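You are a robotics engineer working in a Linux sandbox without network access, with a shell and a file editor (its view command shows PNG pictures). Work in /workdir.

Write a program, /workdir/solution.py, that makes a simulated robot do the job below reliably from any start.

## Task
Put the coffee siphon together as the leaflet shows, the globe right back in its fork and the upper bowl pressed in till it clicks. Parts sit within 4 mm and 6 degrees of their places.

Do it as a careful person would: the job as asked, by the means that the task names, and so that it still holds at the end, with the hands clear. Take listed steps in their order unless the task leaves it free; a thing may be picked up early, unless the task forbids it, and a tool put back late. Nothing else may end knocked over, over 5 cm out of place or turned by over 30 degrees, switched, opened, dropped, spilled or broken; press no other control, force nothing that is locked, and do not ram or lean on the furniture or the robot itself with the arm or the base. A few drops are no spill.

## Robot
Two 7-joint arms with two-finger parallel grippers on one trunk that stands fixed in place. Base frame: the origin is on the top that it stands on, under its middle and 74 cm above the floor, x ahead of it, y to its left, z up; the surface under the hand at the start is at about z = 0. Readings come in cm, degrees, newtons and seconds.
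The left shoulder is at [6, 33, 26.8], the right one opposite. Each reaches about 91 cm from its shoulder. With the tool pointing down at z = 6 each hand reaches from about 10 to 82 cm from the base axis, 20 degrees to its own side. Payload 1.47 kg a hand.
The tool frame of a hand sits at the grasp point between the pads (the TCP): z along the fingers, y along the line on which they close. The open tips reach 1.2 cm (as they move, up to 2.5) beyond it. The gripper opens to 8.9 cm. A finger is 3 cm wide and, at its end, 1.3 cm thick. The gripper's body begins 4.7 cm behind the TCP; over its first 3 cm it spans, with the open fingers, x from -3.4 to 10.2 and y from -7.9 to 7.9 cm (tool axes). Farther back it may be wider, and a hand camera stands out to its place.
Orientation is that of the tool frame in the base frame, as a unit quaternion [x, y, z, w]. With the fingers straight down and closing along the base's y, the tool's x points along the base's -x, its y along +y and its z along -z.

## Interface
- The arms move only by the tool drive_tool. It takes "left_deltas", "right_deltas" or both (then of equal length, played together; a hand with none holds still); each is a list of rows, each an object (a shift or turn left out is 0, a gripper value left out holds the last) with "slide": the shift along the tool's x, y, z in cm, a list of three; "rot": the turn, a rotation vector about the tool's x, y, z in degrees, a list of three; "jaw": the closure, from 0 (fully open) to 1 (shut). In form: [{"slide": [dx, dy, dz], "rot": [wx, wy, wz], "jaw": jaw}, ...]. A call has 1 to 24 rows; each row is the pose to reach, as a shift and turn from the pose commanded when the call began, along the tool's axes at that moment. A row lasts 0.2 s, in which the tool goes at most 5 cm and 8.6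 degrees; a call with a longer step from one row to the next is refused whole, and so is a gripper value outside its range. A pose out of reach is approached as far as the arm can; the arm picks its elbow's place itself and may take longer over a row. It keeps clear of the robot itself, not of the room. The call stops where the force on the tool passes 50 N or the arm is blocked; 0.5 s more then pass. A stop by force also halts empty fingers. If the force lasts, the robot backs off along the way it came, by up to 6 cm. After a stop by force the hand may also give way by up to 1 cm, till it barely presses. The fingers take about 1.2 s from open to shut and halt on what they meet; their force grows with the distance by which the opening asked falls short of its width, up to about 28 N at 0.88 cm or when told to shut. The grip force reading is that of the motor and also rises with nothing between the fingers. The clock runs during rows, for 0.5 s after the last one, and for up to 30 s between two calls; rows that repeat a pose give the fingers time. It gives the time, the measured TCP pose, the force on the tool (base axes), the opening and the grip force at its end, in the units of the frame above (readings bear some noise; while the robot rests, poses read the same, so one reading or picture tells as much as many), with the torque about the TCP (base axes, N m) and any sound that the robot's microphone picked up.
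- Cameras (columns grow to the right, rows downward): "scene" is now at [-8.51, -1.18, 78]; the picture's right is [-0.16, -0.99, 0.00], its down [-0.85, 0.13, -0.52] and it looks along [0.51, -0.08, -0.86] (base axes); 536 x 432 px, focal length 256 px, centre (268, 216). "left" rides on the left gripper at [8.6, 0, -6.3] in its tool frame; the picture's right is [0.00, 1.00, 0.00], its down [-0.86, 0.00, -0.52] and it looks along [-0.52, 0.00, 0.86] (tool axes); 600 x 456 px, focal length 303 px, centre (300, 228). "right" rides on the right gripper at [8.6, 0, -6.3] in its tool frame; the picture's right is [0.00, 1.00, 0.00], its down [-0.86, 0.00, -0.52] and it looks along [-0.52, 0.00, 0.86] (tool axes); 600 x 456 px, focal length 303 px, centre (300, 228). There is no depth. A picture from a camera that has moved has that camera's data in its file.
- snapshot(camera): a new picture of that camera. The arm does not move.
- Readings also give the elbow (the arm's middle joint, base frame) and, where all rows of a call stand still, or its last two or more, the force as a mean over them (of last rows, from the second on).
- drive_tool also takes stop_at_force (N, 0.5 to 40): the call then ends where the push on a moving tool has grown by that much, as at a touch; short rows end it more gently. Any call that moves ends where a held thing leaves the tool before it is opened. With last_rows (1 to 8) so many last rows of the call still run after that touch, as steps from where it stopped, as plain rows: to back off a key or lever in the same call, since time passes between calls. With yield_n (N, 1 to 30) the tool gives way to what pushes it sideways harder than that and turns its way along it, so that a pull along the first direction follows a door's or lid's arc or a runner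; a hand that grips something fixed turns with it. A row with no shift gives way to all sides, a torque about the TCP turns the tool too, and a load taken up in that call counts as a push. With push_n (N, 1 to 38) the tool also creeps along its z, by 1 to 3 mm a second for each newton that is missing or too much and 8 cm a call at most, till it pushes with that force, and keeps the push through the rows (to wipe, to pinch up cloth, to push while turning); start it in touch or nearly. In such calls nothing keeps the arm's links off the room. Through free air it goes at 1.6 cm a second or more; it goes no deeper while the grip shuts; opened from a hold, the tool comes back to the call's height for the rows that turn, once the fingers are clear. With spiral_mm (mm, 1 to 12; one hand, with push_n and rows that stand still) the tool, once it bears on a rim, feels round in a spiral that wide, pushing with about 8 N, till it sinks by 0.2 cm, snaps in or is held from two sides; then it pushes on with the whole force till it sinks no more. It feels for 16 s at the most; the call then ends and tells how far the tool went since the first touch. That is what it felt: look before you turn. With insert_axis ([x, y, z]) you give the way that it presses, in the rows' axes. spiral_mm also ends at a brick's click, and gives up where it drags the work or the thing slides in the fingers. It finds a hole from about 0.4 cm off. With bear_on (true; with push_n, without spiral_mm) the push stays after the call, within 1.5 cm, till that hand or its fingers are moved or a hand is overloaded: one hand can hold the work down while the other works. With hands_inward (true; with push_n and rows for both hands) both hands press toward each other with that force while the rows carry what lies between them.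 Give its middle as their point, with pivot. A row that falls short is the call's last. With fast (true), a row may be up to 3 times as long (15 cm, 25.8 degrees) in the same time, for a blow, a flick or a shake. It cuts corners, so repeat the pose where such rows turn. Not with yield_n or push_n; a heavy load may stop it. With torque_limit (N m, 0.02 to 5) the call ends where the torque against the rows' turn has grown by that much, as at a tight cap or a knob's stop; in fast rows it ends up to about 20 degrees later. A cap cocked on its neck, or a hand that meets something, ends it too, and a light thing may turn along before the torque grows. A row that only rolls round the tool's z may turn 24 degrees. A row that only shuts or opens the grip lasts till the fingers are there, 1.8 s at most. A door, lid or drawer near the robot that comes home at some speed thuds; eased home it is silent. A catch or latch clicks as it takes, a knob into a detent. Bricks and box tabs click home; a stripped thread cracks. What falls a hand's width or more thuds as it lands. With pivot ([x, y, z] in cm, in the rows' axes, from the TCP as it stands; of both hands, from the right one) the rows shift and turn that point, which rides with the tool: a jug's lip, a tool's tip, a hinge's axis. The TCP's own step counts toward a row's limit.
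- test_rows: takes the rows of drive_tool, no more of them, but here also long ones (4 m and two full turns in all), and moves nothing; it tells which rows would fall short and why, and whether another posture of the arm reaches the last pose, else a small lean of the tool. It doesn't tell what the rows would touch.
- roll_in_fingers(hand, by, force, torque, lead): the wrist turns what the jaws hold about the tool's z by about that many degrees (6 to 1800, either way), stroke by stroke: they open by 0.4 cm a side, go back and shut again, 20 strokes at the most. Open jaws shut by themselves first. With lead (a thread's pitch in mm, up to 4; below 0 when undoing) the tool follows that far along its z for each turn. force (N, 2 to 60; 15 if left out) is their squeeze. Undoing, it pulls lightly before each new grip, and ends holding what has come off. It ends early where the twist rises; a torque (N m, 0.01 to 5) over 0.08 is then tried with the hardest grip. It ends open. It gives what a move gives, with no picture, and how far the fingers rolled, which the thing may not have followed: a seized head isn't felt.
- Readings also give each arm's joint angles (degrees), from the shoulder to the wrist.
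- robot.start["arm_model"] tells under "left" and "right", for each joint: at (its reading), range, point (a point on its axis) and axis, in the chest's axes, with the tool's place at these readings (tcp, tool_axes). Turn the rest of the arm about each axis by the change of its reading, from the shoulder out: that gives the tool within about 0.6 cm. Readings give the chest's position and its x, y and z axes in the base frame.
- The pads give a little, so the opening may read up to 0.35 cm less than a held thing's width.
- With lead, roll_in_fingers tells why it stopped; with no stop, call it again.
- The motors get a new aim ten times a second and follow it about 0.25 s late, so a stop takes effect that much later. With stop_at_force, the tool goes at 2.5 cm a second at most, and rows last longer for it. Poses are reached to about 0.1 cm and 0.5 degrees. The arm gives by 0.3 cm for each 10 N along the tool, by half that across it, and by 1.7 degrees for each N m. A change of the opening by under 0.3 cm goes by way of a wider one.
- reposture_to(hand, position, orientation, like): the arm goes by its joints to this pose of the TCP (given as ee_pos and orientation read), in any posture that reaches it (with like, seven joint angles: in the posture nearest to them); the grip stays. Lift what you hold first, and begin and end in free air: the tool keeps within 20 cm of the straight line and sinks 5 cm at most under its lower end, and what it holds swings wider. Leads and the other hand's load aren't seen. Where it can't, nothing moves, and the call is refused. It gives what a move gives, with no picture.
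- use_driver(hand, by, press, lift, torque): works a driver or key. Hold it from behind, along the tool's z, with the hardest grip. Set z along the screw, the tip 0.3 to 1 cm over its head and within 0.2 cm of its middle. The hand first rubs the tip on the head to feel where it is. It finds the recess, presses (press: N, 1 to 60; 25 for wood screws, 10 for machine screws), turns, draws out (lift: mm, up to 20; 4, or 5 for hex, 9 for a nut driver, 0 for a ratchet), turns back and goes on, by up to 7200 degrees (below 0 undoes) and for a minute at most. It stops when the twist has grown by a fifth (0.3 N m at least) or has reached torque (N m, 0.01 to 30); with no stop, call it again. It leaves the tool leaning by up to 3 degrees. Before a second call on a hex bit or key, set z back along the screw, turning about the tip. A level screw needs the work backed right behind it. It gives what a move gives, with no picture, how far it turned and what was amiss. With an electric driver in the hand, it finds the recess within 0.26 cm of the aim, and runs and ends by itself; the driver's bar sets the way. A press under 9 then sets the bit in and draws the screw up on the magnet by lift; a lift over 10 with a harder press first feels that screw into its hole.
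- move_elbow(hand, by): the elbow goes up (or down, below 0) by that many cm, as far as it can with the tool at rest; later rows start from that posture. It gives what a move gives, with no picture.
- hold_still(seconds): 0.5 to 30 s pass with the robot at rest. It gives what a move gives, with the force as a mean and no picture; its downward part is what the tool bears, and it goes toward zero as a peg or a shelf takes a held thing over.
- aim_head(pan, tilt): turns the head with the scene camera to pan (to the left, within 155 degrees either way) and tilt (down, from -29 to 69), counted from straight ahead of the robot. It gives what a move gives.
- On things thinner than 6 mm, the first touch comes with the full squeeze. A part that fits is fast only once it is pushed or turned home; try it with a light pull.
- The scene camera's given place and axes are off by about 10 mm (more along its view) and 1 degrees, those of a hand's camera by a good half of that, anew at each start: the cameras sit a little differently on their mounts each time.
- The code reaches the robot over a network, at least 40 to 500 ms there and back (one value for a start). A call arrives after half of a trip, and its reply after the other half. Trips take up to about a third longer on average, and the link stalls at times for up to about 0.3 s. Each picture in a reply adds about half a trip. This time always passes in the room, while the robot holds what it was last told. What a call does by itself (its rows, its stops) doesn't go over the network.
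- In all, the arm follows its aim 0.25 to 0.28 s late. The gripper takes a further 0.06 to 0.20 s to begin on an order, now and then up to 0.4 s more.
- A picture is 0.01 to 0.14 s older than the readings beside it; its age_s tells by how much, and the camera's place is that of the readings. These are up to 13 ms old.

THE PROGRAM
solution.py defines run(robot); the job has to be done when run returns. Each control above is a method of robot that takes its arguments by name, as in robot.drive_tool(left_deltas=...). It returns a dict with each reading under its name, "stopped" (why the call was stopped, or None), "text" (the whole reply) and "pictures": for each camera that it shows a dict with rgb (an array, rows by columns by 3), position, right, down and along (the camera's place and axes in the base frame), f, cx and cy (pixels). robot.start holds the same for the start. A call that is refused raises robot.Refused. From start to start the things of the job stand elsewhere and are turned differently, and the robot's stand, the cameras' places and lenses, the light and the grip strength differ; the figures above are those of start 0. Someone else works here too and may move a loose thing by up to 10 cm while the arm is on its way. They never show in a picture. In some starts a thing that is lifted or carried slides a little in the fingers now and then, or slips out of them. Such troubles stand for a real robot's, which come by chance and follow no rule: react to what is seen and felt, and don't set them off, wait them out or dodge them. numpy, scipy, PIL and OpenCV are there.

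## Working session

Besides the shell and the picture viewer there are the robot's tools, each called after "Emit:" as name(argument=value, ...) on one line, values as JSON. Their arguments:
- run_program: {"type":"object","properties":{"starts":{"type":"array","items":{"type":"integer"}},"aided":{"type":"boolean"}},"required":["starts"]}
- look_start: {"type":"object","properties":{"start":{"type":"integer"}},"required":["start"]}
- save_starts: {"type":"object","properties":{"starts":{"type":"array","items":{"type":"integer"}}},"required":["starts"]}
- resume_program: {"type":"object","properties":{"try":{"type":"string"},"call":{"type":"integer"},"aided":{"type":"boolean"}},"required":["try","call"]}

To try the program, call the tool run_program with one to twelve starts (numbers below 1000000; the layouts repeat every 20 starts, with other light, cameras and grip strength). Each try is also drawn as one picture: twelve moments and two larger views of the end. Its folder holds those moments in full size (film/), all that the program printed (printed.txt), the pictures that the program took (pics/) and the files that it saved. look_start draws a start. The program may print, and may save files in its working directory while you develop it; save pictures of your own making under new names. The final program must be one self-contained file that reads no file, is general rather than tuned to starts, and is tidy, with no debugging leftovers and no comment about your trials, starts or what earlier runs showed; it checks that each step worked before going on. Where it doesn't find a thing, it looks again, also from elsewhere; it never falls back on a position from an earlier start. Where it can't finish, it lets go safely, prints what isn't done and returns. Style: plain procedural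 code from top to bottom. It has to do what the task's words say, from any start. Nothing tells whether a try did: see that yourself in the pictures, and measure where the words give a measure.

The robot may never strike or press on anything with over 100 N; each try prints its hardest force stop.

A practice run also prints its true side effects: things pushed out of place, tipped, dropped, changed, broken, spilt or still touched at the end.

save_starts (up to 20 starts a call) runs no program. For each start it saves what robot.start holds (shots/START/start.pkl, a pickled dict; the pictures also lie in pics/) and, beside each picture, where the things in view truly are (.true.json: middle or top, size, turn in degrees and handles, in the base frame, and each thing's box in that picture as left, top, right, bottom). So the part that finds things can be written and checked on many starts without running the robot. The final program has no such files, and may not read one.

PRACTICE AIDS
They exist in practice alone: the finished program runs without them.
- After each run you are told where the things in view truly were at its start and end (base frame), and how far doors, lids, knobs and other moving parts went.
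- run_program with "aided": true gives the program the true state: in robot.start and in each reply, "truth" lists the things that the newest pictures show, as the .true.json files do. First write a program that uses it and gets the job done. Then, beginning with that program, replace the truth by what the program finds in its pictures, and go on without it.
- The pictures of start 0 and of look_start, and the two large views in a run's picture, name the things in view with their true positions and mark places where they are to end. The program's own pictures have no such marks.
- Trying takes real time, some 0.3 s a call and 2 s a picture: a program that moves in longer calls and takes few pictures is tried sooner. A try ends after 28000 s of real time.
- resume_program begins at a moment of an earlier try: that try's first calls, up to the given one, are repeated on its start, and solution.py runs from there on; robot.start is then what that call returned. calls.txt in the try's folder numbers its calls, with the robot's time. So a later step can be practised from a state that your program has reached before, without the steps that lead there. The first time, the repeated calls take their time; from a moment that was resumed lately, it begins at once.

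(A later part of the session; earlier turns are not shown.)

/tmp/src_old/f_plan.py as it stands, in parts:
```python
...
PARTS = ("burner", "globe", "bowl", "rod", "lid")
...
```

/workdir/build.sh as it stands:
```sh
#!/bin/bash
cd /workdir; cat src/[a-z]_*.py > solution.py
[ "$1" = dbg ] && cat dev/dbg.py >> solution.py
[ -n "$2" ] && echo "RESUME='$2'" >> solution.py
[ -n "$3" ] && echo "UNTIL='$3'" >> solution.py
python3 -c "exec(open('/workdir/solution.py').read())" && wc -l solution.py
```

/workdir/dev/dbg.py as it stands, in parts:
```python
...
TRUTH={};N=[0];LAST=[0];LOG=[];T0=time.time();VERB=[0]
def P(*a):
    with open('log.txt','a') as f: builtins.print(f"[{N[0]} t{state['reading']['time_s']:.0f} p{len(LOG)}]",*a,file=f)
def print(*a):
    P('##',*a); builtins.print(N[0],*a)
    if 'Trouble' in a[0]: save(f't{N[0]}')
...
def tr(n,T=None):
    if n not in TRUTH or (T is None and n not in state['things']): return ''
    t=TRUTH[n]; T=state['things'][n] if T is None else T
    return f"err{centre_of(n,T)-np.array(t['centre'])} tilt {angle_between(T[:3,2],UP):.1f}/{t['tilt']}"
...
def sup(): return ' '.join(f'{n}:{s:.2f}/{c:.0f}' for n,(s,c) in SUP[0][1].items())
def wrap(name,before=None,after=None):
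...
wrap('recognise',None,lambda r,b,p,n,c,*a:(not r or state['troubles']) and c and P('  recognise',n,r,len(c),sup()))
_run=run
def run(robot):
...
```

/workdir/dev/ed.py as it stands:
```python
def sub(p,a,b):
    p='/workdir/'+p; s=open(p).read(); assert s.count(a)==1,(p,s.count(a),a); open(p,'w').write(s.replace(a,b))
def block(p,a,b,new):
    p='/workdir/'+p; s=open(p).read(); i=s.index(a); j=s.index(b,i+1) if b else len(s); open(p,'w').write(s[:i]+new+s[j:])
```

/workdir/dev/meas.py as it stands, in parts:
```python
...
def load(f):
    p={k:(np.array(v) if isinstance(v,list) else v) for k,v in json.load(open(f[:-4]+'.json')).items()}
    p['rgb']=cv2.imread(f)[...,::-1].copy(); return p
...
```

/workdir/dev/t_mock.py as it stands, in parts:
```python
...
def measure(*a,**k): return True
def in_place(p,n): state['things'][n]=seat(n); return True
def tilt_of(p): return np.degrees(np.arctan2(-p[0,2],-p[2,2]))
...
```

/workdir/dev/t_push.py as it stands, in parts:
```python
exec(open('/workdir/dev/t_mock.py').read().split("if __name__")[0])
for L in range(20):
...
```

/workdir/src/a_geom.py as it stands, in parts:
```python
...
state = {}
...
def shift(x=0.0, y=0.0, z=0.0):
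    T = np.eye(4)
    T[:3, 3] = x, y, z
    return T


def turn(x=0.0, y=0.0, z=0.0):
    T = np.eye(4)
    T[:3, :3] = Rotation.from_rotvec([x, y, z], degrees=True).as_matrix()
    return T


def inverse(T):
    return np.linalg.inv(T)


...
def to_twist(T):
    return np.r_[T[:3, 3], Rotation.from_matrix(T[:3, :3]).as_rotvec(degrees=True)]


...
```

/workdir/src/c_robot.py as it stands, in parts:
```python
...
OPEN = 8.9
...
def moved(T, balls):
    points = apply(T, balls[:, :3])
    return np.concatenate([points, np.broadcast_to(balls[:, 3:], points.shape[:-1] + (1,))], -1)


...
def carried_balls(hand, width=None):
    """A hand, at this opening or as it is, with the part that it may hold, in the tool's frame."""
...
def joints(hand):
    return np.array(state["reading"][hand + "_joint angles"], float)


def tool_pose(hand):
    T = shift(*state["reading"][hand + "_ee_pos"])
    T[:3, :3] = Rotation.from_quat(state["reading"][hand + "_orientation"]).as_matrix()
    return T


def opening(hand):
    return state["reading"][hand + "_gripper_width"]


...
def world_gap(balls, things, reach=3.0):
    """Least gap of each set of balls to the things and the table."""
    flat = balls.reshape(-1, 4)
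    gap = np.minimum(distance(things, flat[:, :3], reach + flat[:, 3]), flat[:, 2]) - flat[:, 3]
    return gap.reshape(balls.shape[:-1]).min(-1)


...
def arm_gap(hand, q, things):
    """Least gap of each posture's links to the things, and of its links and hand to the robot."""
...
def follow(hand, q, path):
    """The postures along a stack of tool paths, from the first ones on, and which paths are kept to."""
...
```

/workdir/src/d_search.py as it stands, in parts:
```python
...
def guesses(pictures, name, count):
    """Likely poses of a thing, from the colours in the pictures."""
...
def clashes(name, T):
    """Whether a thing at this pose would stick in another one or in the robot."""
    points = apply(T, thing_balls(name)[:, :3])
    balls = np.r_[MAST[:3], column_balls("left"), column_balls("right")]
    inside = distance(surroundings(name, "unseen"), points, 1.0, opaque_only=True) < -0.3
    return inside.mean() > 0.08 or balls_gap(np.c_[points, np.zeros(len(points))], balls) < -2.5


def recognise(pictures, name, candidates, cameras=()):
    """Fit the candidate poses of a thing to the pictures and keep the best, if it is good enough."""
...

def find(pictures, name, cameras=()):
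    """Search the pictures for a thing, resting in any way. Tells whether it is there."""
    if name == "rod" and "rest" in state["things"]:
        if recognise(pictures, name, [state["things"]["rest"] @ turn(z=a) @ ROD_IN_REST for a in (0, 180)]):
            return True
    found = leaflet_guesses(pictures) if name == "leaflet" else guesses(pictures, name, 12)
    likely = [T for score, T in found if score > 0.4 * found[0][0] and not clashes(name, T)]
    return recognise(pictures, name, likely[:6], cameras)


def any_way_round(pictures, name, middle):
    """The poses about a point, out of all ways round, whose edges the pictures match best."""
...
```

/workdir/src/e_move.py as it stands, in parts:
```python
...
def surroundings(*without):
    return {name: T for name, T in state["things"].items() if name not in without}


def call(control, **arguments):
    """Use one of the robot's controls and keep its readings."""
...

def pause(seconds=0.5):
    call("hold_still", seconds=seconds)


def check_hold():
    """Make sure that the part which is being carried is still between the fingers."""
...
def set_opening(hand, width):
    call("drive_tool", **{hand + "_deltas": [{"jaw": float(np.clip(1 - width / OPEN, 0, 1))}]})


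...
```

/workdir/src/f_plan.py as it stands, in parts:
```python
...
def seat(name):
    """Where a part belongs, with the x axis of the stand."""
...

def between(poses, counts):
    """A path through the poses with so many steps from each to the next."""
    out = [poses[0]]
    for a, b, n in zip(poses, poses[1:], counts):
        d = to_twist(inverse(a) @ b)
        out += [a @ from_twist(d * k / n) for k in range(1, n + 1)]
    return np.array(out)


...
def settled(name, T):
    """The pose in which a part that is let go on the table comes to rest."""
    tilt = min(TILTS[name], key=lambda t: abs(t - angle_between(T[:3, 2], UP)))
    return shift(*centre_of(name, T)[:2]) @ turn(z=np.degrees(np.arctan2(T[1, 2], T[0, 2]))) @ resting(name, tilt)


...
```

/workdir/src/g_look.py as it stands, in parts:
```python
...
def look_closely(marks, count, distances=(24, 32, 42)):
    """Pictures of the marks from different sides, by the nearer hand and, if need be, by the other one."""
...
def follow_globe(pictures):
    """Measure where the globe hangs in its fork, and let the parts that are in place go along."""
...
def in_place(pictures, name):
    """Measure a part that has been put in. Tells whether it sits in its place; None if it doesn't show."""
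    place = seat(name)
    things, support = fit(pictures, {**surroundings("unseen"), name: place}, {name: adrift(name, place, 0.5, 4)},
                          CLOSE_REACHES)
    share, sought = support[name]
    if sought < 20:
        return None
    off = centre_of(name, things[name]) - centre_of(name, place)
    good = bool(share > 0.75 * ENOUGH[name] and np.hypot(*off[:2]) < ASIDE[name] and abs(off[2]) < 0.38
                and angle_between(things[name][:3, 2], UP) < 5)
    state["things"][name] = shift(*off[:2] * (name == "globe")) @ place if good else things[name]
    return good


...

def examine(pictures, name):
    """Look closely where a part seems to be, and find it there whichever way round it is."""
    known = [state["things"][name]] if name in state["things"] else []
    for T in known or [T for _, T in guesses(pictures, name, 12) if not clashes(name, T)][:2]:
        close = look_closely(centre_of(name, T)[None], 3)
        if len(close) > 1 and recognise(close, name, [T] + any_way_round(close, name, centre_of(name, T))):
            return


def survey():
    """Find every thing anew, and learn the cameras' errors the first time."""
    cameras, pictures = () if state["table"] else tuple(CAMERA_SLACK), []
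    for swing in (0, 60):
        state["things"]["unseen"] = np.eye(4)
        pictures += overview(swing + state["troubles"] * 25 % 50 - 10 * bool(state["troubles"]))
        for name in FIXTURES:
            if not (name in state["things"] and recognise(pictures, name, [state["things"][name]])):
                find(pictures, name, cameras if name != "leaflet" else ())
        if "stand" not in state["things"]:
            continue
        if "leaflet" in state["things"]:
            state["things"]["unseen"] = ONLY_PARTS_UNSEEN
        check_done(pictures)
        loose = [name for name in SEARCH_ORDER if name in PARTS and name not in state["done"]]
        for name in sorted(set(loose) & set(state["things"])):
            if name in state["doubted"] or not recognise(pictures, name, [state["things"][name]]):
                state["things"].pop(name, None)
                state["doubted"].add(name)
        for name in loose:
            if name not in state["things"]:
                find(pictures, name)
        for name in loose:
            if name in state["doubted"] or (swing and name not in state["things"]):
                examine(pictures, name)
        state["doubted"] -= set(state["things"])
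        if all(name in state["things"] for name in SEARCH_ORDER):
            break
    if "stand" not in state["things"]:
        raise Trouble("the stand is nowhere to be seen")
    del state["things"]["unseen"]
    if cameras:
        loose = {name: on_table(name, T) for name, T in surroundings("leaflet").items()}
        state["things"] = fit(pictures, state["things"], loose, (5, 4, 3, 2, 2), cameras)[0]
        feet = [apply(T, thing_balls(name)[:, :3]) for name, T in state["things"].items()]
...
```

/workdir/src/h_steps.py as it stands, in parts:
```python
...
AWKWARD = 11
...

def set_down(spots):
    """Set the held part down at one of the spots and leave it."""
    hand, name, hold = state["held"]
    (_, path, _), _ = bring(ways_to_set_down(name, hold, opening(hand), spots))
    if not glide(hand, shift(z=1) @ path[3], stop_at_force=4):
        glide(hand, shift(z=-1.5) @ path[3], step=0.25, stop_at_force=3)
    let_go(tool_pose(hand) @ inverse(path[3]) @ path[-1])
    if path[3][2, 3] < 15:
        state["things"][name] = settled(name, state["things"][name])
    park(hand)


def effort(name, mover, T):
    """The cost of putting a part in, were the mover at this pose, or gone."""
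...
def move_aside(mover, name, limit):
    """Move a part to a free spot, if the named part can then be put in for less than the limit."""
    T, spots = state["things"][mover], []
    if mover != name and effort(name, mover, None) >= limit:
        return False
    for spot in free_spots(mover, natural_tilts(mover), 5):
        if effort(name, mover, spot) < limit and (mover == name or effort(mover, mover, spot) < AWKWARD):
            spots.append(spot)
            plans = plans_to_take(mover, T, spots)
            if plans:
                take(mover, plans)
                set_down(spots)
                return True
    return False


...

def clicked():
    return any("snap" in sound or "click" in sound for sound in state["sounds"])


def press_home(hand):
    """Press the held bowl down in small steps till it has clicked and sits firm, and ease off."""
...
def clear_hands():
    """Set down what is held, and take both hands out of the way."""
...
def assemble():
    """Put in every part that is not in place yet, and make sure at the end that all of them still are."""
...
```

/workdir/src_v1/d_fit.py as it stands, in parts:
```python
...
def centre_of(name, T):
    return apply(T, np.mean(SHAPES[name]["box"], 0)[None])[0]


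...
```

```bash
cd /workdir && python3 - <<'E'
exec(open('dev/ed.py').read())
sub('src/h_steps.py','''    if path[3][2, 3] < 15:
        state["things"][name] = settled(name, state["things"][name])
''','')
sub('src/h_steps.py','''        if effort(name, mover, spot) < limit and (mover == name or effort(mover, mover, spot) < AWKWARD):
''','''        there = settled(mover, spot)
        if effort(name, mover, there) < limit and (mover == name or effort(mover, mover, there) < AWKWARD):
''')
sub('src/h_steps.py','''                set_down(spots)
                return True
''','''                set_down(spots)
                state["things"][mover] = settled(mover, state["things"][mover])
                return True
''')
sub('src/g_look.py','''    state["things"][name] = shift(*off[:2] * (name == "globe")) @ place if good else things[name]
''','''    if good:
        state["things"][name] = shift(*off[:2] * (name == "globe")) @ place
''')
block('src/g_look.py','def examine','def survey','''def examine(pictures, name, last):
    """Look closely where a part seems to be, or was last, and find it there whichever way round it is."""
    places = [state["things"][name]] if name in state["things"] else \\
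        [T for _, T in guesses(pictures, name, 12) if not clashes(name, T)][:2] + last
    for T in places:
        close = look_closely(centre_of(name, T)[None], 3)
        if len(close) > 1 and recognise(close, name, [T] + any_way_round(close, name, centre_of(name, T))):
            if (is_due(name) and np.linalg.norm((state["things"][name] - seat(name))[:3, 3]) < 1
                    and (name != "bowl" or clicked()) and in_place(close, name)):
                state["done"].append(name)
            return


''')
sub('src/g_look.py','''        for name in sorted(set(loose) & set(state["things"])):
            if name in state["doubted"] or not recognise(pictures, name, [state["things"][name]]):
                state["things"].pop(name, None)
                state["doubted"].add(name)
        for name in loose:
            if name not in state["things"]:
                find(pictures, name)
        for name in loose:
            if name in state["doubted"] or (swing and name not in state["things"]):
                examine(pictures, name)
        state["doubted"] -= set(state["things"])
''','''        last = {name: [state["things"][name]] if name in state["things"] else [] for name in loose}
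        for name in loose:
            if last[name] and (name in state["doubted"] or not recognise(pictures, name, last[name])):
                state["things"].pop(name, None)
                state["doubted"].add(name)
        for name in loose:
            if name in state["doubted"] and is_due(name):
                last[name].append(seat(name))
            if name not in state["things"]:
                find(pictures, name, last[name])
        for name in loose:
            if name in state["doubted"] or (swing and name not in state["things"]):
                examine(pictures, name, last[name][:1])
        state["doubted"] -= set(state["things"])
''')
sub('src/g_look.py','find(pictures, name, cameras if name != "leaflet" else ())','find(pictures, name, [], cameras if name != "leaflet" else ())')
sub('src/d_search.py','''def find(pictures, name, cameras=()):
    """Search the pictures for a thing, resting in any way. Tells whether it is there."""''','''def find(pictures, name, hints, cameras=()):
    """Search the pictures for a thing, at the hinted poses or resting anywhere. Tells whether it is there."""''')
sub('src/d_search.py','likely[:6], cameras)','hints + likely[:6], cameras)')
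sub('src/f_plan.py','''def between(poses, counts):''','''def is_due(name):
    """Whether all parts that come before this one are in place."""
    return set(PARTS[:PARTS.index(name)]) <= set(state["done"])


def between(poses, counts):''')
sub('src/h_steps.py','''def clicked():
    return any("snap" in sound or "click" in sound for sound in state["sounds"])


''','')
sub('src/e_move.py','''def pause(seconds=0.5):''','''def clicked():
    return any("snap" in sound or "click" in sound for sound in state["sounds"])


def pause(seconds=0.5):''')
block('dev/dbg.py','_run=run',None,'''wrap('examine',None,lambda r,b,p,n,l:P('  examined',n,n in state['things'] and centre_of(n,state['things'][n]),sup(),tr(n),TRUTH.get(n,{}).get('centre')))
DROPS={}
_take=take
def take(n,pl):
    _take(n,pl)
    if DROPS.get(n):
        DROPS[n]-=1; h=state['held'][0]; rng=np.random.default_rng(N[0]+int(state['reading']['time_s']*100)); T=tool_pose(h); w=opening(h)
        for _ in range(200):
            v=np.r_[rng.uniform(-3,3,2),rng.uniform(-.3,1.5)]; r=rng.uniform(-4.5,4.5,3)
            poses=np.array([shift(*v*k)@T@turn(*r*k) for k in range(1,6)])
            q,ok=follow(h,joints(h)[None],poses[None])
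            if ok[0] and world_gap(moved(poses,carried_balls(h,w+1.5)),surroundings(n)).min()>2 and arm_gap(h,q[0],surroundings(n)).min()>1.5: break
        else: poses=np.array([T]*5)
        rows=[dict(slide=d[:3].tolist(),rot=d[3:].tolist()) for d in [to_twist(inverse(T)@p) for p in poses]]; rows[1]['jaw']=float(np.clip(1-(w+1.5)/OPEN,0,1))
        r=call('drive_tool',**{h+'_deltas':rows}); state['aim'][h]=tool_pose(h) if r['stopped'] else poses[-1]
        call('drive_tool',**{h+'_deltas':[dict(jaw=rows[1]['jaw'])]}); pause(1); set_opening(h,0); P('DROPPED',n,tool_pose(h)[:3,3]); check_hold()
_run=run
def run(robot):
    try:
        if RESUME:
            state.update(pickle.load(open(RESUME,'rb')),robot=robot,reading=robot.start,sounds=[]); N[0]=int(RESUME.split('_')[-1][:-4].lstrip('t')); state['troubles']=0; state.setdefault('doubted',set())
            while state['troubles']<MOST_TROUBLES:
                try:
                    if state['troubles'] or '_t' in RESUME.split('/')[-1] : clear_hands(); survey()
                    assemble()
                    break
                except Trouble as e: print(f'Trouble: {e}'); state['troubles']+=1
                except ZeroDivisionError: break
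        else: _run(robot)
    finally:
        pickle.dump(LOG,open('log.pkl','wb')); P(f'real {time.time()-T0:.0f}')
_install=install
def install(n):
    _install(n); (n==UNTIL) and 1/0
RESUME=None;UNTIL=None
MOST_TROUBLES=6
''')
sub('dev/t_mock.py','def in_place(p,n)','def follow_globe(p): pass\ndef in_place(p,n)')
E
./build.sh dbg; (python3 dev/t_mock.py 0 1 2 3 4 5 6 7 8 9 > /tmp/m1.txt 2>&1 &) ; python3 dev/t_mock.py 10 11 12 13 14 15 16 17 18 19 > /tmp/m2.txt 2>&1; sleep 30; cat /tmp/m1.txt /tmp/m2.txt | cut -c1-260
```

```text
1947 solution.py
0 | burner r t42 c5.8 | globe r t-0 c2.1 | bowl l t90 c8.1 -> [ 54. -27.   2.] | bowl r t75 c3.5 | rod r t-0 c2.0 | lid r t-0 c2.1 The siphon is put together.
   calls 259 sim 413 cpu 24
1 | burner r t42 c5.4 | globe r t-0 c1.5 | bowl r t70 c8.9 | rod r t-0 c1.5 | lid r t-0 c3.2 The siphon is put together.
   calls 240 sim 373 cpu 15
2 | burner r t42 c5.3 | globe r t-0 c1.7 | bowl r t-75 c2.4 | rod r t-0 c2.6 | lid r t-0 c2.6 The siphon is put together.
   calls 245 sim 391 cpu 16
3 | burner r t42 c6.0 | globe r t-0 c2.7 | bowl l t90 c4.7 -> [24. -9.  2.] | bowl l t75 c3.3 | rod r t-0 c2.5 | lid r t-0 c4.2 The siphon is put together.
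   calls 265 sim 420 cpu 23
4 | burner r t42 c6.0 | globe r t-0 c1.6 | bowl r t-90 c8.6 -> [ 57. -30.   2.] | bowl r t-75 c3.1 | rod r t-0 c2.7 | lid l t-0 c3.2 The siphon is put together.
   calls 263 sim 416 cpu 23
5 | burner r t42 c6.0 | globe r t-0 c1.7 | bowl l t-75 c3.4 | rod r t-0 c2.3 | lid r t-0 c2.4 The siphon is put together.
   calls 250 sim 395 cpu 17
6 | burner r t42 c8.3 | globe r t-0 c3.0 | bowl l t75 c2.8 | rod l t-0 c4.4 | lid r t-0 c3.0 The siphon is put together.
   calls 244 sim 381 cpu 22
7 | burner l t42 c10.7 | globe r t-0 c6.6 | bowl r t75 c4.9 | rod r t-0 c4.1 | lid r t20 c7.3 The siphon is put together.
   calls 242 sim 380 cpu 63
8 | burner r t42 c5.5 | globe r t-0 c2.0 | bowl l t-75 c7.6 | rod r t-0 c5.0 | lid r t-0 c1.9 The siphon is put together.
   calls 229 sim 353 cpu 17
9 | burner r t42 c5.5 | globe r t-0 c1.8 | bowl r t-75 c5.0 | rod r t-0 c3.4 | lid r t-0 c2.4 The siphon is put together.
   calls 252 sim 402 cpu 18
10 | burner r t-66 c5.8 | globe r t-0 c2.6 | bowl r t75 c4.0 | rod r t-0 c3.6 | lid r t-0 c3.1 The siphon is put together.
   calls 259 sim 419 cpu 17
11 | burner l t42 c6.0 | globe r t-0 c1.7 | bowl l t-95 c6.5 | rod r t-0 c2.1 | lid r t-0 c2.2 The siphon is put together.
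   calls 237 sim 366 cpu 29
12 | burner l t42 c5.6 | globe r t-0 c3.0 | bowl r t55 c3.5 | rod r t-0 c2.4 | lid r t-0 c2.8 The siphon is put together.
   calls 263 sim 420 cpu 23
13 | burner r t42 c5.6 | globe r t-0 c2.6 | bowl r t95 c6.4 | rod r t-0 c1.6 | lid l t-0 c2.6 The siphon is put together.
   calls 246 sim 383 cpu 20
14 | burner r t42 c5.3 | globe r t-0 c2.9 | bowl r t-70 c8.6 -> [ 45. -30.   2.] | bowl r t-75 c3.0 | rod r t-0 c2.5 | lid l t-0 c3.1 The siphon is put together.
   calls 270 sim 429 cpu 24
15 | burner r t42 c6.3 | globe r t-0 c3.4 | bowl r t105 c16.2 -> [ 54. -30.   2.] | bowl r t-75 c3.4 | rod r t-0 c3.1 | lid r t-0 c2.6 The siphon is put together.
   calls 272 sim 439 cpu 36
16 | burner l t42 c6.1 | globe l t-0 c2.6 | bowl l t-75 c3.4 | rod r t-0 c2.5 | lid l t-0 c4.3 The siphon is put together.
   calls 253 sim 397 cpu 19
17 | burner r t42 c5.1 | globe r t-0 c2.0 | bowl r t75 c2.9 | rod r t-0 c2.3 | lid r t-0 c1.9 The siphon is put together.
   calls 248 sim 393 cpu 18
18 | burner l t42 c6.6 | globe l t-0 c4.1 | bowl l t-55 c3.2 | rod l t-0 c2.3 | lid l t-0 c2.8 The siphon is put together.
   calls 252 sim 405 cpu 18
19 | globe l t20 c7.9 -> [ 21. -15.   6.] | burner r t42 c5.1 | globe l t-0 c4.0 | bowl r t-75 c3.0 | rod r t-0 c2.6 | lid r t-0 c2.7 The siphon is put together.
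   calls 263 sim 416 cpu 27
```

```bash
cd /workdir && python3 - <<'E'
exec(open('dev/ed.py').read())
sub('src/e_move.py','''    return any("snap" in sound or "click" in sound for sound in state["sounds"])
''','''    """Whether the bowl has been heard to click in, and not to pop out again."""
    heard = re.findall("snap|click|pop", " ".join(state["sounds"]))
    return bool(heard) and heard[-1] != "pop"
''')
E
./build.sh dbg; echo "MOST_TROUBLES=12; DROPS.update({n:1 for n in PARTS})" >> solution.py
```

```text
1949 solution.py
```

Emit:
run_program(starts=[56,57,58,59,60,61,62,64,65,66,67,68], aided=true)

```text
start 56: the program ran to its end; ended at 1271 s after 680 calls; force stops 0; side effects: none; picture: runs/023_start56/film.png
truly, at the start (base frame, cm): siphon stand middle [29.5, -15.3, 8.9], turned 49.0 degrees; spirit burner middle [62.8, -18.5, 2.3], turned -177.0 degrees; glass globe middle [44.0, -22.3, 5.6], turned 133.0 degrees; filter rod middle [20.9, 8.8, 12.1], turned 135.0 degrees; siphon lid middle [17.2, -0.4, 1.6], turned -135.0 degrees; upper bowl middle [53.8, 4.2, 2.5], turned 133.0 degrees; leaflet middle [35.1, -52.6, 13.3], turned 135.0 degrees; wooden bowl rest middle [24.0, 5.7, 5.2], turned 135.0 degrees
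truly, at the end (base frame, cm): siphon stand middle [29.5, -15.3, 8.9], turned 49.0 degrees; spirit burner middle [31.1, -16.5, 3.7], turned 150.0 degrees; glass globe middle [39.6, -34.7, 3.6], turned 166.0 degrees; filter rod middle [20.9, 8.8, 12.1], turned 135.0 degrees; siphon lid middle [17.2, -0.4, 1.6], turned -135.0 degrees; upper bowl middle [53.8, 4.2, 2.5], turned 133.0 degrees; leaflet middle [35.1, -52.6, 13.3], turned 135.0 degrees
61 Trouble: the burner is no longer in the fingers.
193 Trouble: the globe is no longer in the fingers.
260 Trouble: the globe is not where it was.
320 Trouble: there is no way to take the globe.
361 Trouble: there is no way to take the globe.
405 Trouble: there is no way to take the globe.
452 Trouble: there is no way to take the globe.
497 Trouble: there is no way to take the globe.
541 Trouble: there is no way to take the globe.
588 Trouble: there is no way to take the globe.
635 Trouble: there is no way to take the globe.
680 Trouble: there is no way to take the globe.
680 Not in place: globe, bowl, rod, lid.

start 57: the program ran to its end; ended at 1574 s after 832 calls; force stops 0; side effects: none; picture: runs/023_start57/film.png
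truly, at the start (base frame, cm): siphon stand middle [33.0, -17.9, 8.9], turned 169.0 degrees; spirit burner middle [60.4, -25.8, 2.3], turned -74.0 degrees; glass globe middle [47.7, -30.3, 5.6], turned -61.0 degrees; filter rod middle [16.1, 4.3, 12.1], turned 149.0 degrees; siphon lid middle [43.4, 5.0, 1.6], turned -141.0 degrees; upper bowl middle [52.3, 0.5, 2.5], turned 12.0 degrees; leaflet middle [38.4, -56.5, 13.3], turned 134.0 degrees; wooden bowl rest middle [19.9, 2.0, 5.2], turned 149.0 degrees
truly, at the end (base frame, cm): siphon stand middle [33.0, -18.0, 8.9], turned 169.0 degrees; spirit burner middle [33.5, -16.0, 3.7], turned -145.0 degrees; glass globe middle [33.5, -16.0, 12.5], turned 8.0 degrees; filter rod middle [11.1, -7.9, 1.0], turned 154.0 degrees; siphon lid middle [43.4, 5.0, 1.6], turned -141.0 degrees; upper bowl middle [33.5, -16.0, 18.4], turned -40.0 degrees; leaflet middle [38.4, -56.5, 13.3], turned 134.0 degrees
58 Trouble: the burner is no longer in the fingers.
176 Trouble: the globe is no longer in the fingers.
319 Trouble: the bowl is no longer in the fingers.
449 Trouble: the rod is no longer in the fingers.
506 Trouble: there is no way to take the rod.
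549 Trouble: there is no way to take the rod.
595 Trouble: there is no way to take the rod.
639 Trouble: there is no way to take the rod.
682 Trouble: there is no way to take the rod.
726 Trouble: there is no way to take the rod.
771 Trouble: there is no way to take the rod.
813 Trouble: there is no way to take the rod.
813 Not in place: rod, lid.

start 58: the program ran to its end; ended at 2578 s after 1579 calls; force stops 0; side effects: sy globe on the floor; picture: runs/023_start58/film.png
truly, at the start (base frame, cm): siphon stand middle [22.7, 9.6, 8.9], turned 34.0 degrees; spirit burner middle [13.0, 1.7, 2.3], turned -144.0 degrees; glass globe middle [20.1, -15.3, 5.6], turned -129.0 degrees; filter rod middle [43.5, 22.1, 12.1], turned 24.0 degrees; siphon lid middle [43.7, 2.3, 1.6], turned -148.0 degrees; upper bowl middle [54.7, 3.2, 2.5], turned 122.0 degrees; wooden bowl rest middle [39.5, 20.2, 5.2], turned 24.0 degrees
truly, at the end (base frame, cm): siphon stand middle [22.7, 9.6, 8.9], turned 34.0 degrees; spirit burner middle [23.8, 7.9, 3.7], turned 166.0 degrees; glass globe middle [14.1, -10.1, -70.4], turned -129.0 degrees; filter rod middle [43.5, 22.1, 12.1], turned 24.0 degrees; siphon lid middle [43.7, 2.3, 1.6], turned -148.0 degrees; upper bowl middle [54.7, 3.2, 2.5], turned 122.0 degrees
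46 Trouble: the burner is not where it was.
118 Trouble: the burner is no longer in the fingers.
255 Trouble: the globe is no longer in the fingers.
402 Trouble: the globe is nowhere to be seen.
578 Trouble: the globe is nowhere to be seen.
709 Trouble: the globe is nowhere to be seen.
897 Trouble: the globe is nowhere to be seen.
1004 Trouble: the globe is nowhere to be seen.
1161 Trouble: the globe is nowhere to be seen.
1294 Trouble: the globe is nowhere to be seen.
1419 Trouble: the globe is nowhere to be seen.
1579 Trouble: the globe is nowhere to be seen.
1579 Not in place: globe, bowl, rod, lid.

start 59: the program ran to its end; ended at 2021 s after 1132 calls; force stops 1, the hardest at 50 N; side effects: sy filter on the floor; picture: runs/023_start59/film.png
truly, at the start (base frame, cm): siphon stand middle [44.2, -15.3, 8.9], turned -50.0 degrees; spirit burner middle [57.0, -1.8, 2.3], turned -104.0 degrees; glass globe middle [55.5, -26.6, 5.6], turned 135.0 degrees; filter rod middle [25.8, 8.9, 12.1], turned 122.0 degrees; siphon lid middle [31.3, 19.7, 1.6], turned 152.0 degrees; upper bowl middle [37.9, 0.0, 2.5], turned 120.0 degrees; wooden bowl rest middle [28.3, 5.1, 5.2], turned 122.0 degrees
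truly, at the end (base frame, cm): siphon stand middle [37.9, -13.6, 8.9], turned -50.0 degrees; spirit burner middle [36.4, -14.9, 3.7], turned -82.0 degrees; glass globe middle [36.2, -14.9, 12.5], turned -70.0 degrees; filter rod middle [48.5, 22.1, -73.0], turned 155.0 degrees; siphon lid middle [31.3, 19.7, 1.6], turned 152.0 degrees; upper bowl middle [36.2, -14.9, 18.4], turned -123.0 degrees
56 Trouble: the globe is no longer in the fingers.
119 Trouble: there is no way to carry the globe on.
218 Trouble: the burner is no longer in the fingers.
306 Trouble: the burner is no longer in the fingers.
380 Trouble: the left arm stopped: stopped (left hand): the force on the tool passed its limit at 50 N (the readings are from after the stop); the commanded pose is now the measured one.
520 Trouble: the right arm stopped: stopped (right hand): the arm was blocked (forearm on something outside); the commanded pose is now the measured one.
681 Trouble: the bowl is no longer in the fingers.
823 Trouble: the rod is no longer in the fingers.
943 Trouble: there is no way to take the rod.
1000 Trouble: there is no way to take the rod.
1047 Trouble: there is no way to take the rod.
1128 Trouble: there is no way to take the rod.
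1128 Not in place: rod, lid.

start 60: the program ran to its end; ended at 1444 s after 917 calls; force stops 0; side effects: none; picture: runs/023_start60/film.png
truly, at the start (base frame, cm): siphon stand middle [36.4, -17.7, 8.9], turned 53.0 degrees; spirit burner middle [44.7, -6.9, 2.3], turned 21.0 degrees; glass globe middle [55.6, -23.6, 5.6], turned 129.0 degrees; filter rod middle [24.0, 10.1, 12.1], turned 128.0 degrees; siphon lid middle [46.2, 5.3, 1.6], turned 172.0 degrees; upper bowl middle [24.9, -5.0, 2.8], turned -155.0 degrees; leaflet middle [39.5, -48.3, 13.3], turned 133.0 degrees; wooden bowl rest middle [26.8, 6.5, 5.2], turned 128.0 degrees
truly, at the end (base frame, cm): siphon stand middle [36.4, -17.7, 8.9], turned 53.0 degrees; spirit burner middle [38.0, -18.8, 3.7], turned 65.0 degrees; glass globe middle [37.9, -18.9, 12.5], turned -68.0 degrees; filter rod middle [35.9, 12.7, 1.0], turned 56.0 degrees; siphon lid middle [46.2, 5.3, 1.6], turned 172.0 degrees; upper bowl middle [37.9, -18.9, 18.4], turned -109.0 degrees; leaflet middle [39.5, -48.3, 13.3], turned 133.0 degrees
55 Trouble: the burner is no longer in the fingers.
175 Trouble: the globe is no longer in the fingers.
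329 Trouble: the bowl is no longer in the fingers.
403 Trouble: the hand met something on its way to the bowl.
476 Trouble: there is no way to carry the bowl on.
620 Trouble: the rod is no longer in the fingers.
679 Trouble: there is no way to take the rod.
739 Trouble: there is no way to take the rod.
781 Trouble: there is no way to take the rod.
826 Trouble: there is no way to take the rod.
872 Trouble: there is no way to take the rod.
917 Trouble: there is no way to take the rod.
917 Not in place: rod, lid.

start 61: the program ran to its end; ended at 1802 s after 936 calls; force stops 0; side effects: none; picture: runs/023_start61/film.png
truly, at the start (base frame, cm): siphon stand middle [38.5, -21.5, 8.9], turned 65.0 degrees; spirit burner middle [67.1, -32.1, 2.3], turned 18.0 degrees; glass globe middle [55.8, -39.0, 5.6], turned 57.0 degrees; filter rod middle [20.5, 0.2, 12.1], turned 133.0 degrees; siphon lid middle [60.0, -12.9, 1.6], turned -176.0 degrees; upper bowl middle [33.1, -4.4, 2.5], turned -154.0 degrees; leaflet middle [46.2, -59.2, 13.3], turned 133.0 degrees; wooden bowl rest middle [23.6, -3.1, 5.2], turned 133.0 degrees
truly, at the end (base frame, cm): siphon stand middle [38.5, -21.5, 8.9], turned 65.0 degrees; spirit burner middle [40.3, -22.4, 3.7], turned 62.0 degrees; glass globe middle [40.3, -22.3, 12.5], turned -51.0 degrees; siphon lid middle [40.3, -22.2, 29.0], turned -156.0 degrees; upper bowl middle [40.3, -22.3, 18.4], turned 113.0 degrees; wooden bowl rest middle [23.5, -3.1, 5.2], turned 133.0 degrees; leaflet middle [46.2, -59.2, 13.3], turned 133.0 degrees
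60 Trouble: the burner is no longer in the fingers.
182 Trouble: the globe is no longer in the fingers.
247 Trouble: there is no way to take the globe.
292 Trouble: there is no way to take the globe.
429 Trouble: the bowl is no longer in the fingers.
570 Trouble: the rod is no longer in the fingers.
805 Trouble: the lid is no longer in the fingers.
936 The siphon is put together.

start 62: the program ran to its end; ended at 1196 s after 697 calls; force stops 0; side effects: none; picture: runs/023_start62/film.png
truly, at the start (base frame, cm): siphon stand middle [33.3, -14.4, 8.9], turned 122.0 degrees; spirit burner middle [62.9, -15.2, 2.3], turned -23.0 degrees; glass globe middle [58.3, -31.6, 5.6], turned -59.0 degrees; filter rod middle [32.7, 17.6, 12.1], turned 100.0 degrees; siphon lid middle [16.7, 10.0, 1.6], turned 85.0 degrees; upper bowl middle [56.8, -2.8, 2.5], turned 35.0 degrees; leaflet middle [44.4, -52.3, 13.3], turned 137.0 degrees; wooden bowl rest middle [33.5, 13.2, 5.2], turned 100.0 degrees
truly, at the end (base frame, cm): siphon stand middle [33.3, -14.4, 8.9], turned 122.0 degrees; spirit burner middle [35.0, -13.2, 3.7], turned 4.0 degrees; glass globe middle [75.2, -24.9, 3.6], turned -84.0 degrees; filter rod middle [32.7, 17.6, 12.1], turned 100.0 degrees; siphon lid middle [16.7, 10.0, 1.6], turned 85.0 degrees; upper bowl middle [56.8, -2.8, 2.5], turned 35.0 degrees; leaflet middle [44.4, -52.3, 13.3], turned 137.0 degrees
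61 Trouble: the burner is no longer in the fingers.
227 Trouble: the globe is no longer in the fingers.
293 Trouble: there is no way to take the globe.
336 Trouble: there is no way to take the globe.
381 Trouble: there is no way to take the globe.
426 Trouble: there is no way to take the globe.
471 Trouble: there is no way to take the globe.
516 Trouble: there is no way to take the globe.
562 Trouble: there is no way to take the globe.
608 Trouble: there is no way to take the globe.
653 Trouble: there is no way to take the globe.
697 Trouble: there is no way to take the globe.
697 Not in place: globe, bowl, rod, lid.

start 64: the program ran to its end; ended at 1270 s after 853 calls; force stops 0; side effects: none; picture: runs/023_start64/film.png
truly, at the start (base frame, cm): siphon stand middle [34.7, -14.9, 8.9], turned 115.0 degrees; spirit burner middle [64.6, -27.0, 2.3], turned -76.0 degrees; glass globe middle [56.1, -16.7, 5.6], turned -74.0 degrees; filter rod middle [26.4, 7.0, 12.1], turned 111.0 degrees; siphon lid middle [50.2, -5.5, 1.6], turned -142.0 degrees; upper bowl middle [22.8, -5.8, 2.5], turned -168.0 degrees; wooden bowl rest middle [28.0, 2.8, 5.2], turned 111.0 degrees; leaflet middle [46.0, -56.8, 13.3], turned 124.0 degrees
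truly, at the end (base frame, cm): siphon stand middle [34.7, -14.9, 8.9], turned 115.0 degrees; spirit burner middle [36.4, -14.0, 3.7], turned -51.0 degrees; glass globe middle [36.4, -14.0, 12.5], turned -87.0 degrees; filter rod middle [32.6, 19.7, 1.0], turned 180.0 degrees; siphon lid middle [50.2, -5.5, 1.6], turned -142.0 degrees; upper bowl middle [36.4, -14.0, 18.4], turned 148.0 degrees; leaflet middle [46.0, -56.8, 13.3], turned 124.0 degrees
58 Trouble: the burner is no longer in the fingers.
189 Trouble: the globe is no longer in the fingers.
333 Trouble: the bowl is no longer in the fingers.
471 Trouble: the rod is no longer in the fingers.
529 Trouble: there is no way to take the rod.
587 Trouble: there is no way to take the rod.
631 Trouble: there is no way to take the rod.
676 Trouble: there is no way to take the rod.
721 Trouble: there is no way to take the rod.
765 Trouble: there is no way to take the rod.
808 Trouble: there is no way to take the rod.
853 Trouble: there is no way to take the rod.
853 Not in place: rod, lid.

start 65: the program ran to its end; ended at 1312 s after 846 calls; force stops 0; side effects: none; picture: runs/023_start65/film.png
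truly, at the start (base frame, cm): siphon stand middle [36.1, -18.5, 8.9], turned 134.0 degrees; spirit burner middle [48.4, -28.6, 2.3], turned -76.0 degrees; glass globe middle [58.2, -20.8, 5.6], turned -48.0 degrees; filter rod middle [18.1, 3.1, 12.1], turned 145.0 degrees; siphon lid middle [43.6, 0.8, 1.6], turned 9.0 degrees; upper bowl middle [28.7, -6.8, 2.5], turned -40.0 degrees; leaflet middle [44.3, -52.6, 13.3], turned 132.0 degrees; wooden bowl rest middle [21.7, 0.6, 5.2], turned 145.0 degrees
truly, at the end (base frame, cm): siphon stand middle [36.1, -18.5, 8.9], turned 134.0 degrees; spirit burner middle [37.6, -17.2, 3.7], turned -51.0 degrees; glass globe middle [37.5, -17.0, 12.5], turned -18.0 degrees; filter rod middle [12.5, -5.3, 1.0], turned 144.0 degrees; siphon lid middle [43.6, 0.8, 1.6], turned 9.0 degrees; upper bowl middle [37.5, -17.0, 18.4], turned -13.0 degrees; leaflet middle [44.3, -52.6, 13.3], turned 132.0 degrees
59 Trouble: the burner is no longer in the fingers.
183 Trouble: the globe is no longer in the fingers.
336 Trouble: the bowl is no longer in the fingers.
468 Trouble: the rod is no longer in the fingers.
527 Trouble: there is no way to take the rod.
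571 Trouble: there is no way to take the rod.
616 Trouble: there is no way to take the rod.
663 Trouble: there is no way to take the rod.
709 Trouble: there is no way to take the rod.
757 Trouble: there is no way to take the rod.
803 Trouble: there is no way to take the rod.
846 Trouble: there is no way to take the rod.
846 Not in place: rod, lid.

start 66: the program ran to its end; ended at 819 s after 507 calls; force stops 0; side effects: none; picture: runs/023_start66/film.png
truly, at the start (base frame, cm): siphon stand middle [22.3, -10.8, 8.9], turned 43.0 degrees; spirit burner middle [42.0, -15.9, 2.3], turned -124.0 degrees; glass globe middle [47.5, -24.1, 5.6], turned 114.0 degrees; filter rod middle [8.6, 9.6, 12.1], turned 134.0 degrees; siphon lid middle [26.2, 10.3, 1.6], turned -106.0 degrees; upper bowl middle [38.5, -1.2, 2.5], turned -49.0 degrees; leaflet middle [41.3, -53.1, 13.3], turned 147.0 degrees; wooden bowl rest middle [11.7, 6.3, 5.2], turned 134.0 degrees
truly, at the end (base frame, cm): siphon stand middle [22.3, -10.8, 8.9], turned 43.0 degrees; spirit burner middle [42.6, -15.5, 2.3], turned -127.0 degrees; glass globe middle [47.5, -24.1, 5.6], turned 114.0 degrees; filter rod middle [8.6, 9.6, 12.1], turned 134.0 degrees; siphon lid middle [26.2, 10.3, 1.6], turned -106.0 degrees; upper bowl middle [38.5, -1.2, 2.5], turned -49.0 degrees; leaflet middle [41.3, -53.1, 13.3], turned 147.0 degrees
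54 Trouble: the burner is no longer in the fingers.
113 Trouble: there is no way to take the burner.
152 Trouble: there is no way to take the burner.
190 Trouble: there is no way to take the burner.
229 Trouble: there is no way to take the burner.
269 Trouble: there is no way to take the burner.
310 Trouble: there is no way to take the burner.
348 Trouble: there is no way to take the burner.
388 Trouble: there is no way to take the burner.
427 Trouble: there is no way to take the burner.
467 Trouble: there is no way to take the burner.
507 Trouble: there is no way to take the burner.
507 Not in place: burner, globe, bowl, rod, lid.

start 67: the program ran to its end; ended at 801 s after 501 calls; force stops 0; side effects: none; picture: runs/023_start67/film.png
truly, at the start (base frame, cm): siphon stand middle [6.2, -12.5, 8.9], turned 88.0 degrees; spirit burner middle [7.1, 19.9, 2.3], turned 50.0 degrees; glass globe middle [23.9, 4.9, 5.6], turned -122.0 degrees; filter rod middle [28.2, -31.4, 12.1], turned -69.0 degrees; siphon lid middle [7.9, 8.9, 1.6], turned 170.0 degrees; upper bowl middle [25.3, -7.9, 2.5], turned -129.0 degrees; wooden bowl rest middle [26.6, -27.2, 5.2], turned -69.0 degrees; leaflet middle [48.7, 14.0, 13.3], turned -95.0 degrees
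truly, at the end (base frame, cm): siphon stand middle [6.2, -12.5, 8.9], turned 88.0 degrees; spirit burner middle [7.9, 18.4, 2.3], turned 59.0 degrees; glass globe middle [23.9, 4.9, 5.6], turned -122.0 degrees; filter rod middle [28.2, -31.4, 12.1], turned -69.0 degrees; siphon lid middle [7.9, 8.9, 1.6], turned 170.0 degrees; upper bowl middle [25.3, -7.9, 2.5], turned -129.0 degrees
57 Trouble: the burner is no longer in the fingers.
111 Trouble: there is no way to take the burner.
149 Trouble: there is no way to take the burner.
187 Trouble: there is no way to take the burner.
228 Trouble: there is no way to take the burner.
266 Trouble: there is no way to take the burner.
306 Trouble: there is no way to take the burner.
345 Trouble: there is no way to take the burner.
383 Trouble: there is no way to take the burner.
422 Trouble: there is no way to take the burner.
461 Trouble: there is no way to take the burner.
501 Trouble: there is no way to take the burner.
501 Not in place: burner, globe, bowl, rod, lid.

start 68: the program ran to its end; ended at 1326 s after 850 calls; force stops 0; side effects: none; picture: runs/023_start68/film.png
truly, at the start (base frame, cm): siphon stand middle [34.5, -13.4, 8.9], turned 15.0 degrees; spirit burner middle [60.8, -10.5, 2.3], turned -169.0 degrees; glass globe middle [48.7, -28.3, 5.6], turned 116.0 degrees; filter rod middle [16.9, 15.5, 12.1], turned 162.0 degrees; siphon lid middle [43.8, 10.1, 1.6], turned -56.0 degrees; upper bowl middle [22.0, 6.9, 2.7], turned -28.0 degrees; leaflet middle [38.9, -53.0, 13.3], turned 126.0 degrees; wooden bowl rest middle [21.2, 14.1, 5.2], turned 162.0 degrees
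truly, at the end (base frame, cm): siphon stand middle [34.5, -13.4, 8.9], turned 15.0 degrees; spirit burner middle [35.0, -15.2, 3.7], turned 140.0 degrees; glass globe middle [35.1, -15.3, 12.5], turned -151.0 degrees; filter rod middle [41.6, 12.0, 1.2], turned -91.0 degrees; siphon lid middle [46.7, 9.4, 1.6], turned -61.0 degrees; upper bowl middle [35.1, -15.3, 18.4], turned -36.0 degrees; leaflet middle [38.9, -53.0, 13.3], turned 126.0 degrees
58 Trouble: the burner is no longer in the fingers.
120 Trouble: the burner is not where it was.
245 Trouble: the globe is no longer in the fingers.
370 Trouble: the bowl is no longer in the fingers.
509 Trouble: the rod is no longer in the fingers.
583 Trouble: there is no way to take the rod.
626 Trouble: there is no way to take the rod.
670 Trouble: there is no way to take the rod.
716 Trouble: there is no way to take the rod.
759 Trouble: there is no way to take the rod.
805 Trouble: there is no way to take the rod.
850 Trouble: there is no way to take the rod.
850 Not in place: rod, lid.
```

```bash
cd /workdir; ls; ls src dev; wc -l src/*.py; ls runs | tail -30
```

```text
build.sh
dev
pics
runs
shots
solution.py
src
src_v1
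start0
tab.py
dev:
base.py
dbg.py
dims_out.txt
dims_src.txt
e1.py
e2.py
e2lib.py
e3.py
ed.py
ev.py
ev2.py
kin.py
load.py
meas.py
mkref.py
mont.py
names.py
ortho.py
r_data.py
r_phys.py
rect.py
ref.pkl
rp.py
t_creep.py
t_det.py
t_dims.py
t_fit.py
t_grip.py
t_leaf.py
t_mock.py
t_mock2.py
t_plan.py
t_post.py
t_post2.py
t_post3.py
t_pp.py
t_push.py
t_why.py
truth.py
x_post.py
x_push.py

src:
a_geom.py
b_shapes.py
c_robot.py
d_fit.py
d_search.py
e_move.py
f_plan.py
g_look.py
h_steps.py
  198 src/a_geom.py
   45 src/b_shapes.py
  310 src/c_robot.py
  186 src/d_fit.py
  184 src/d_search.py
  165 src/e_move.py
  270 src/f_plan.py
  178 src/g_look.py
  307 src/h_steps.py
 1843 total
019_start44
020_start45
020_start46
020_start47
020_start48
020_start49
020_start50
020_start51
020_start52
020_start53
020_start54
020_start55
020_start63
021_start0
021_start1
021_start2
021_start3
022_start47
023_start56
023_start57
023_start58
023_start59
023_start60
023_start61
023_start62
023_start64
023_start65
023_start66
023_start67
023_start68
```

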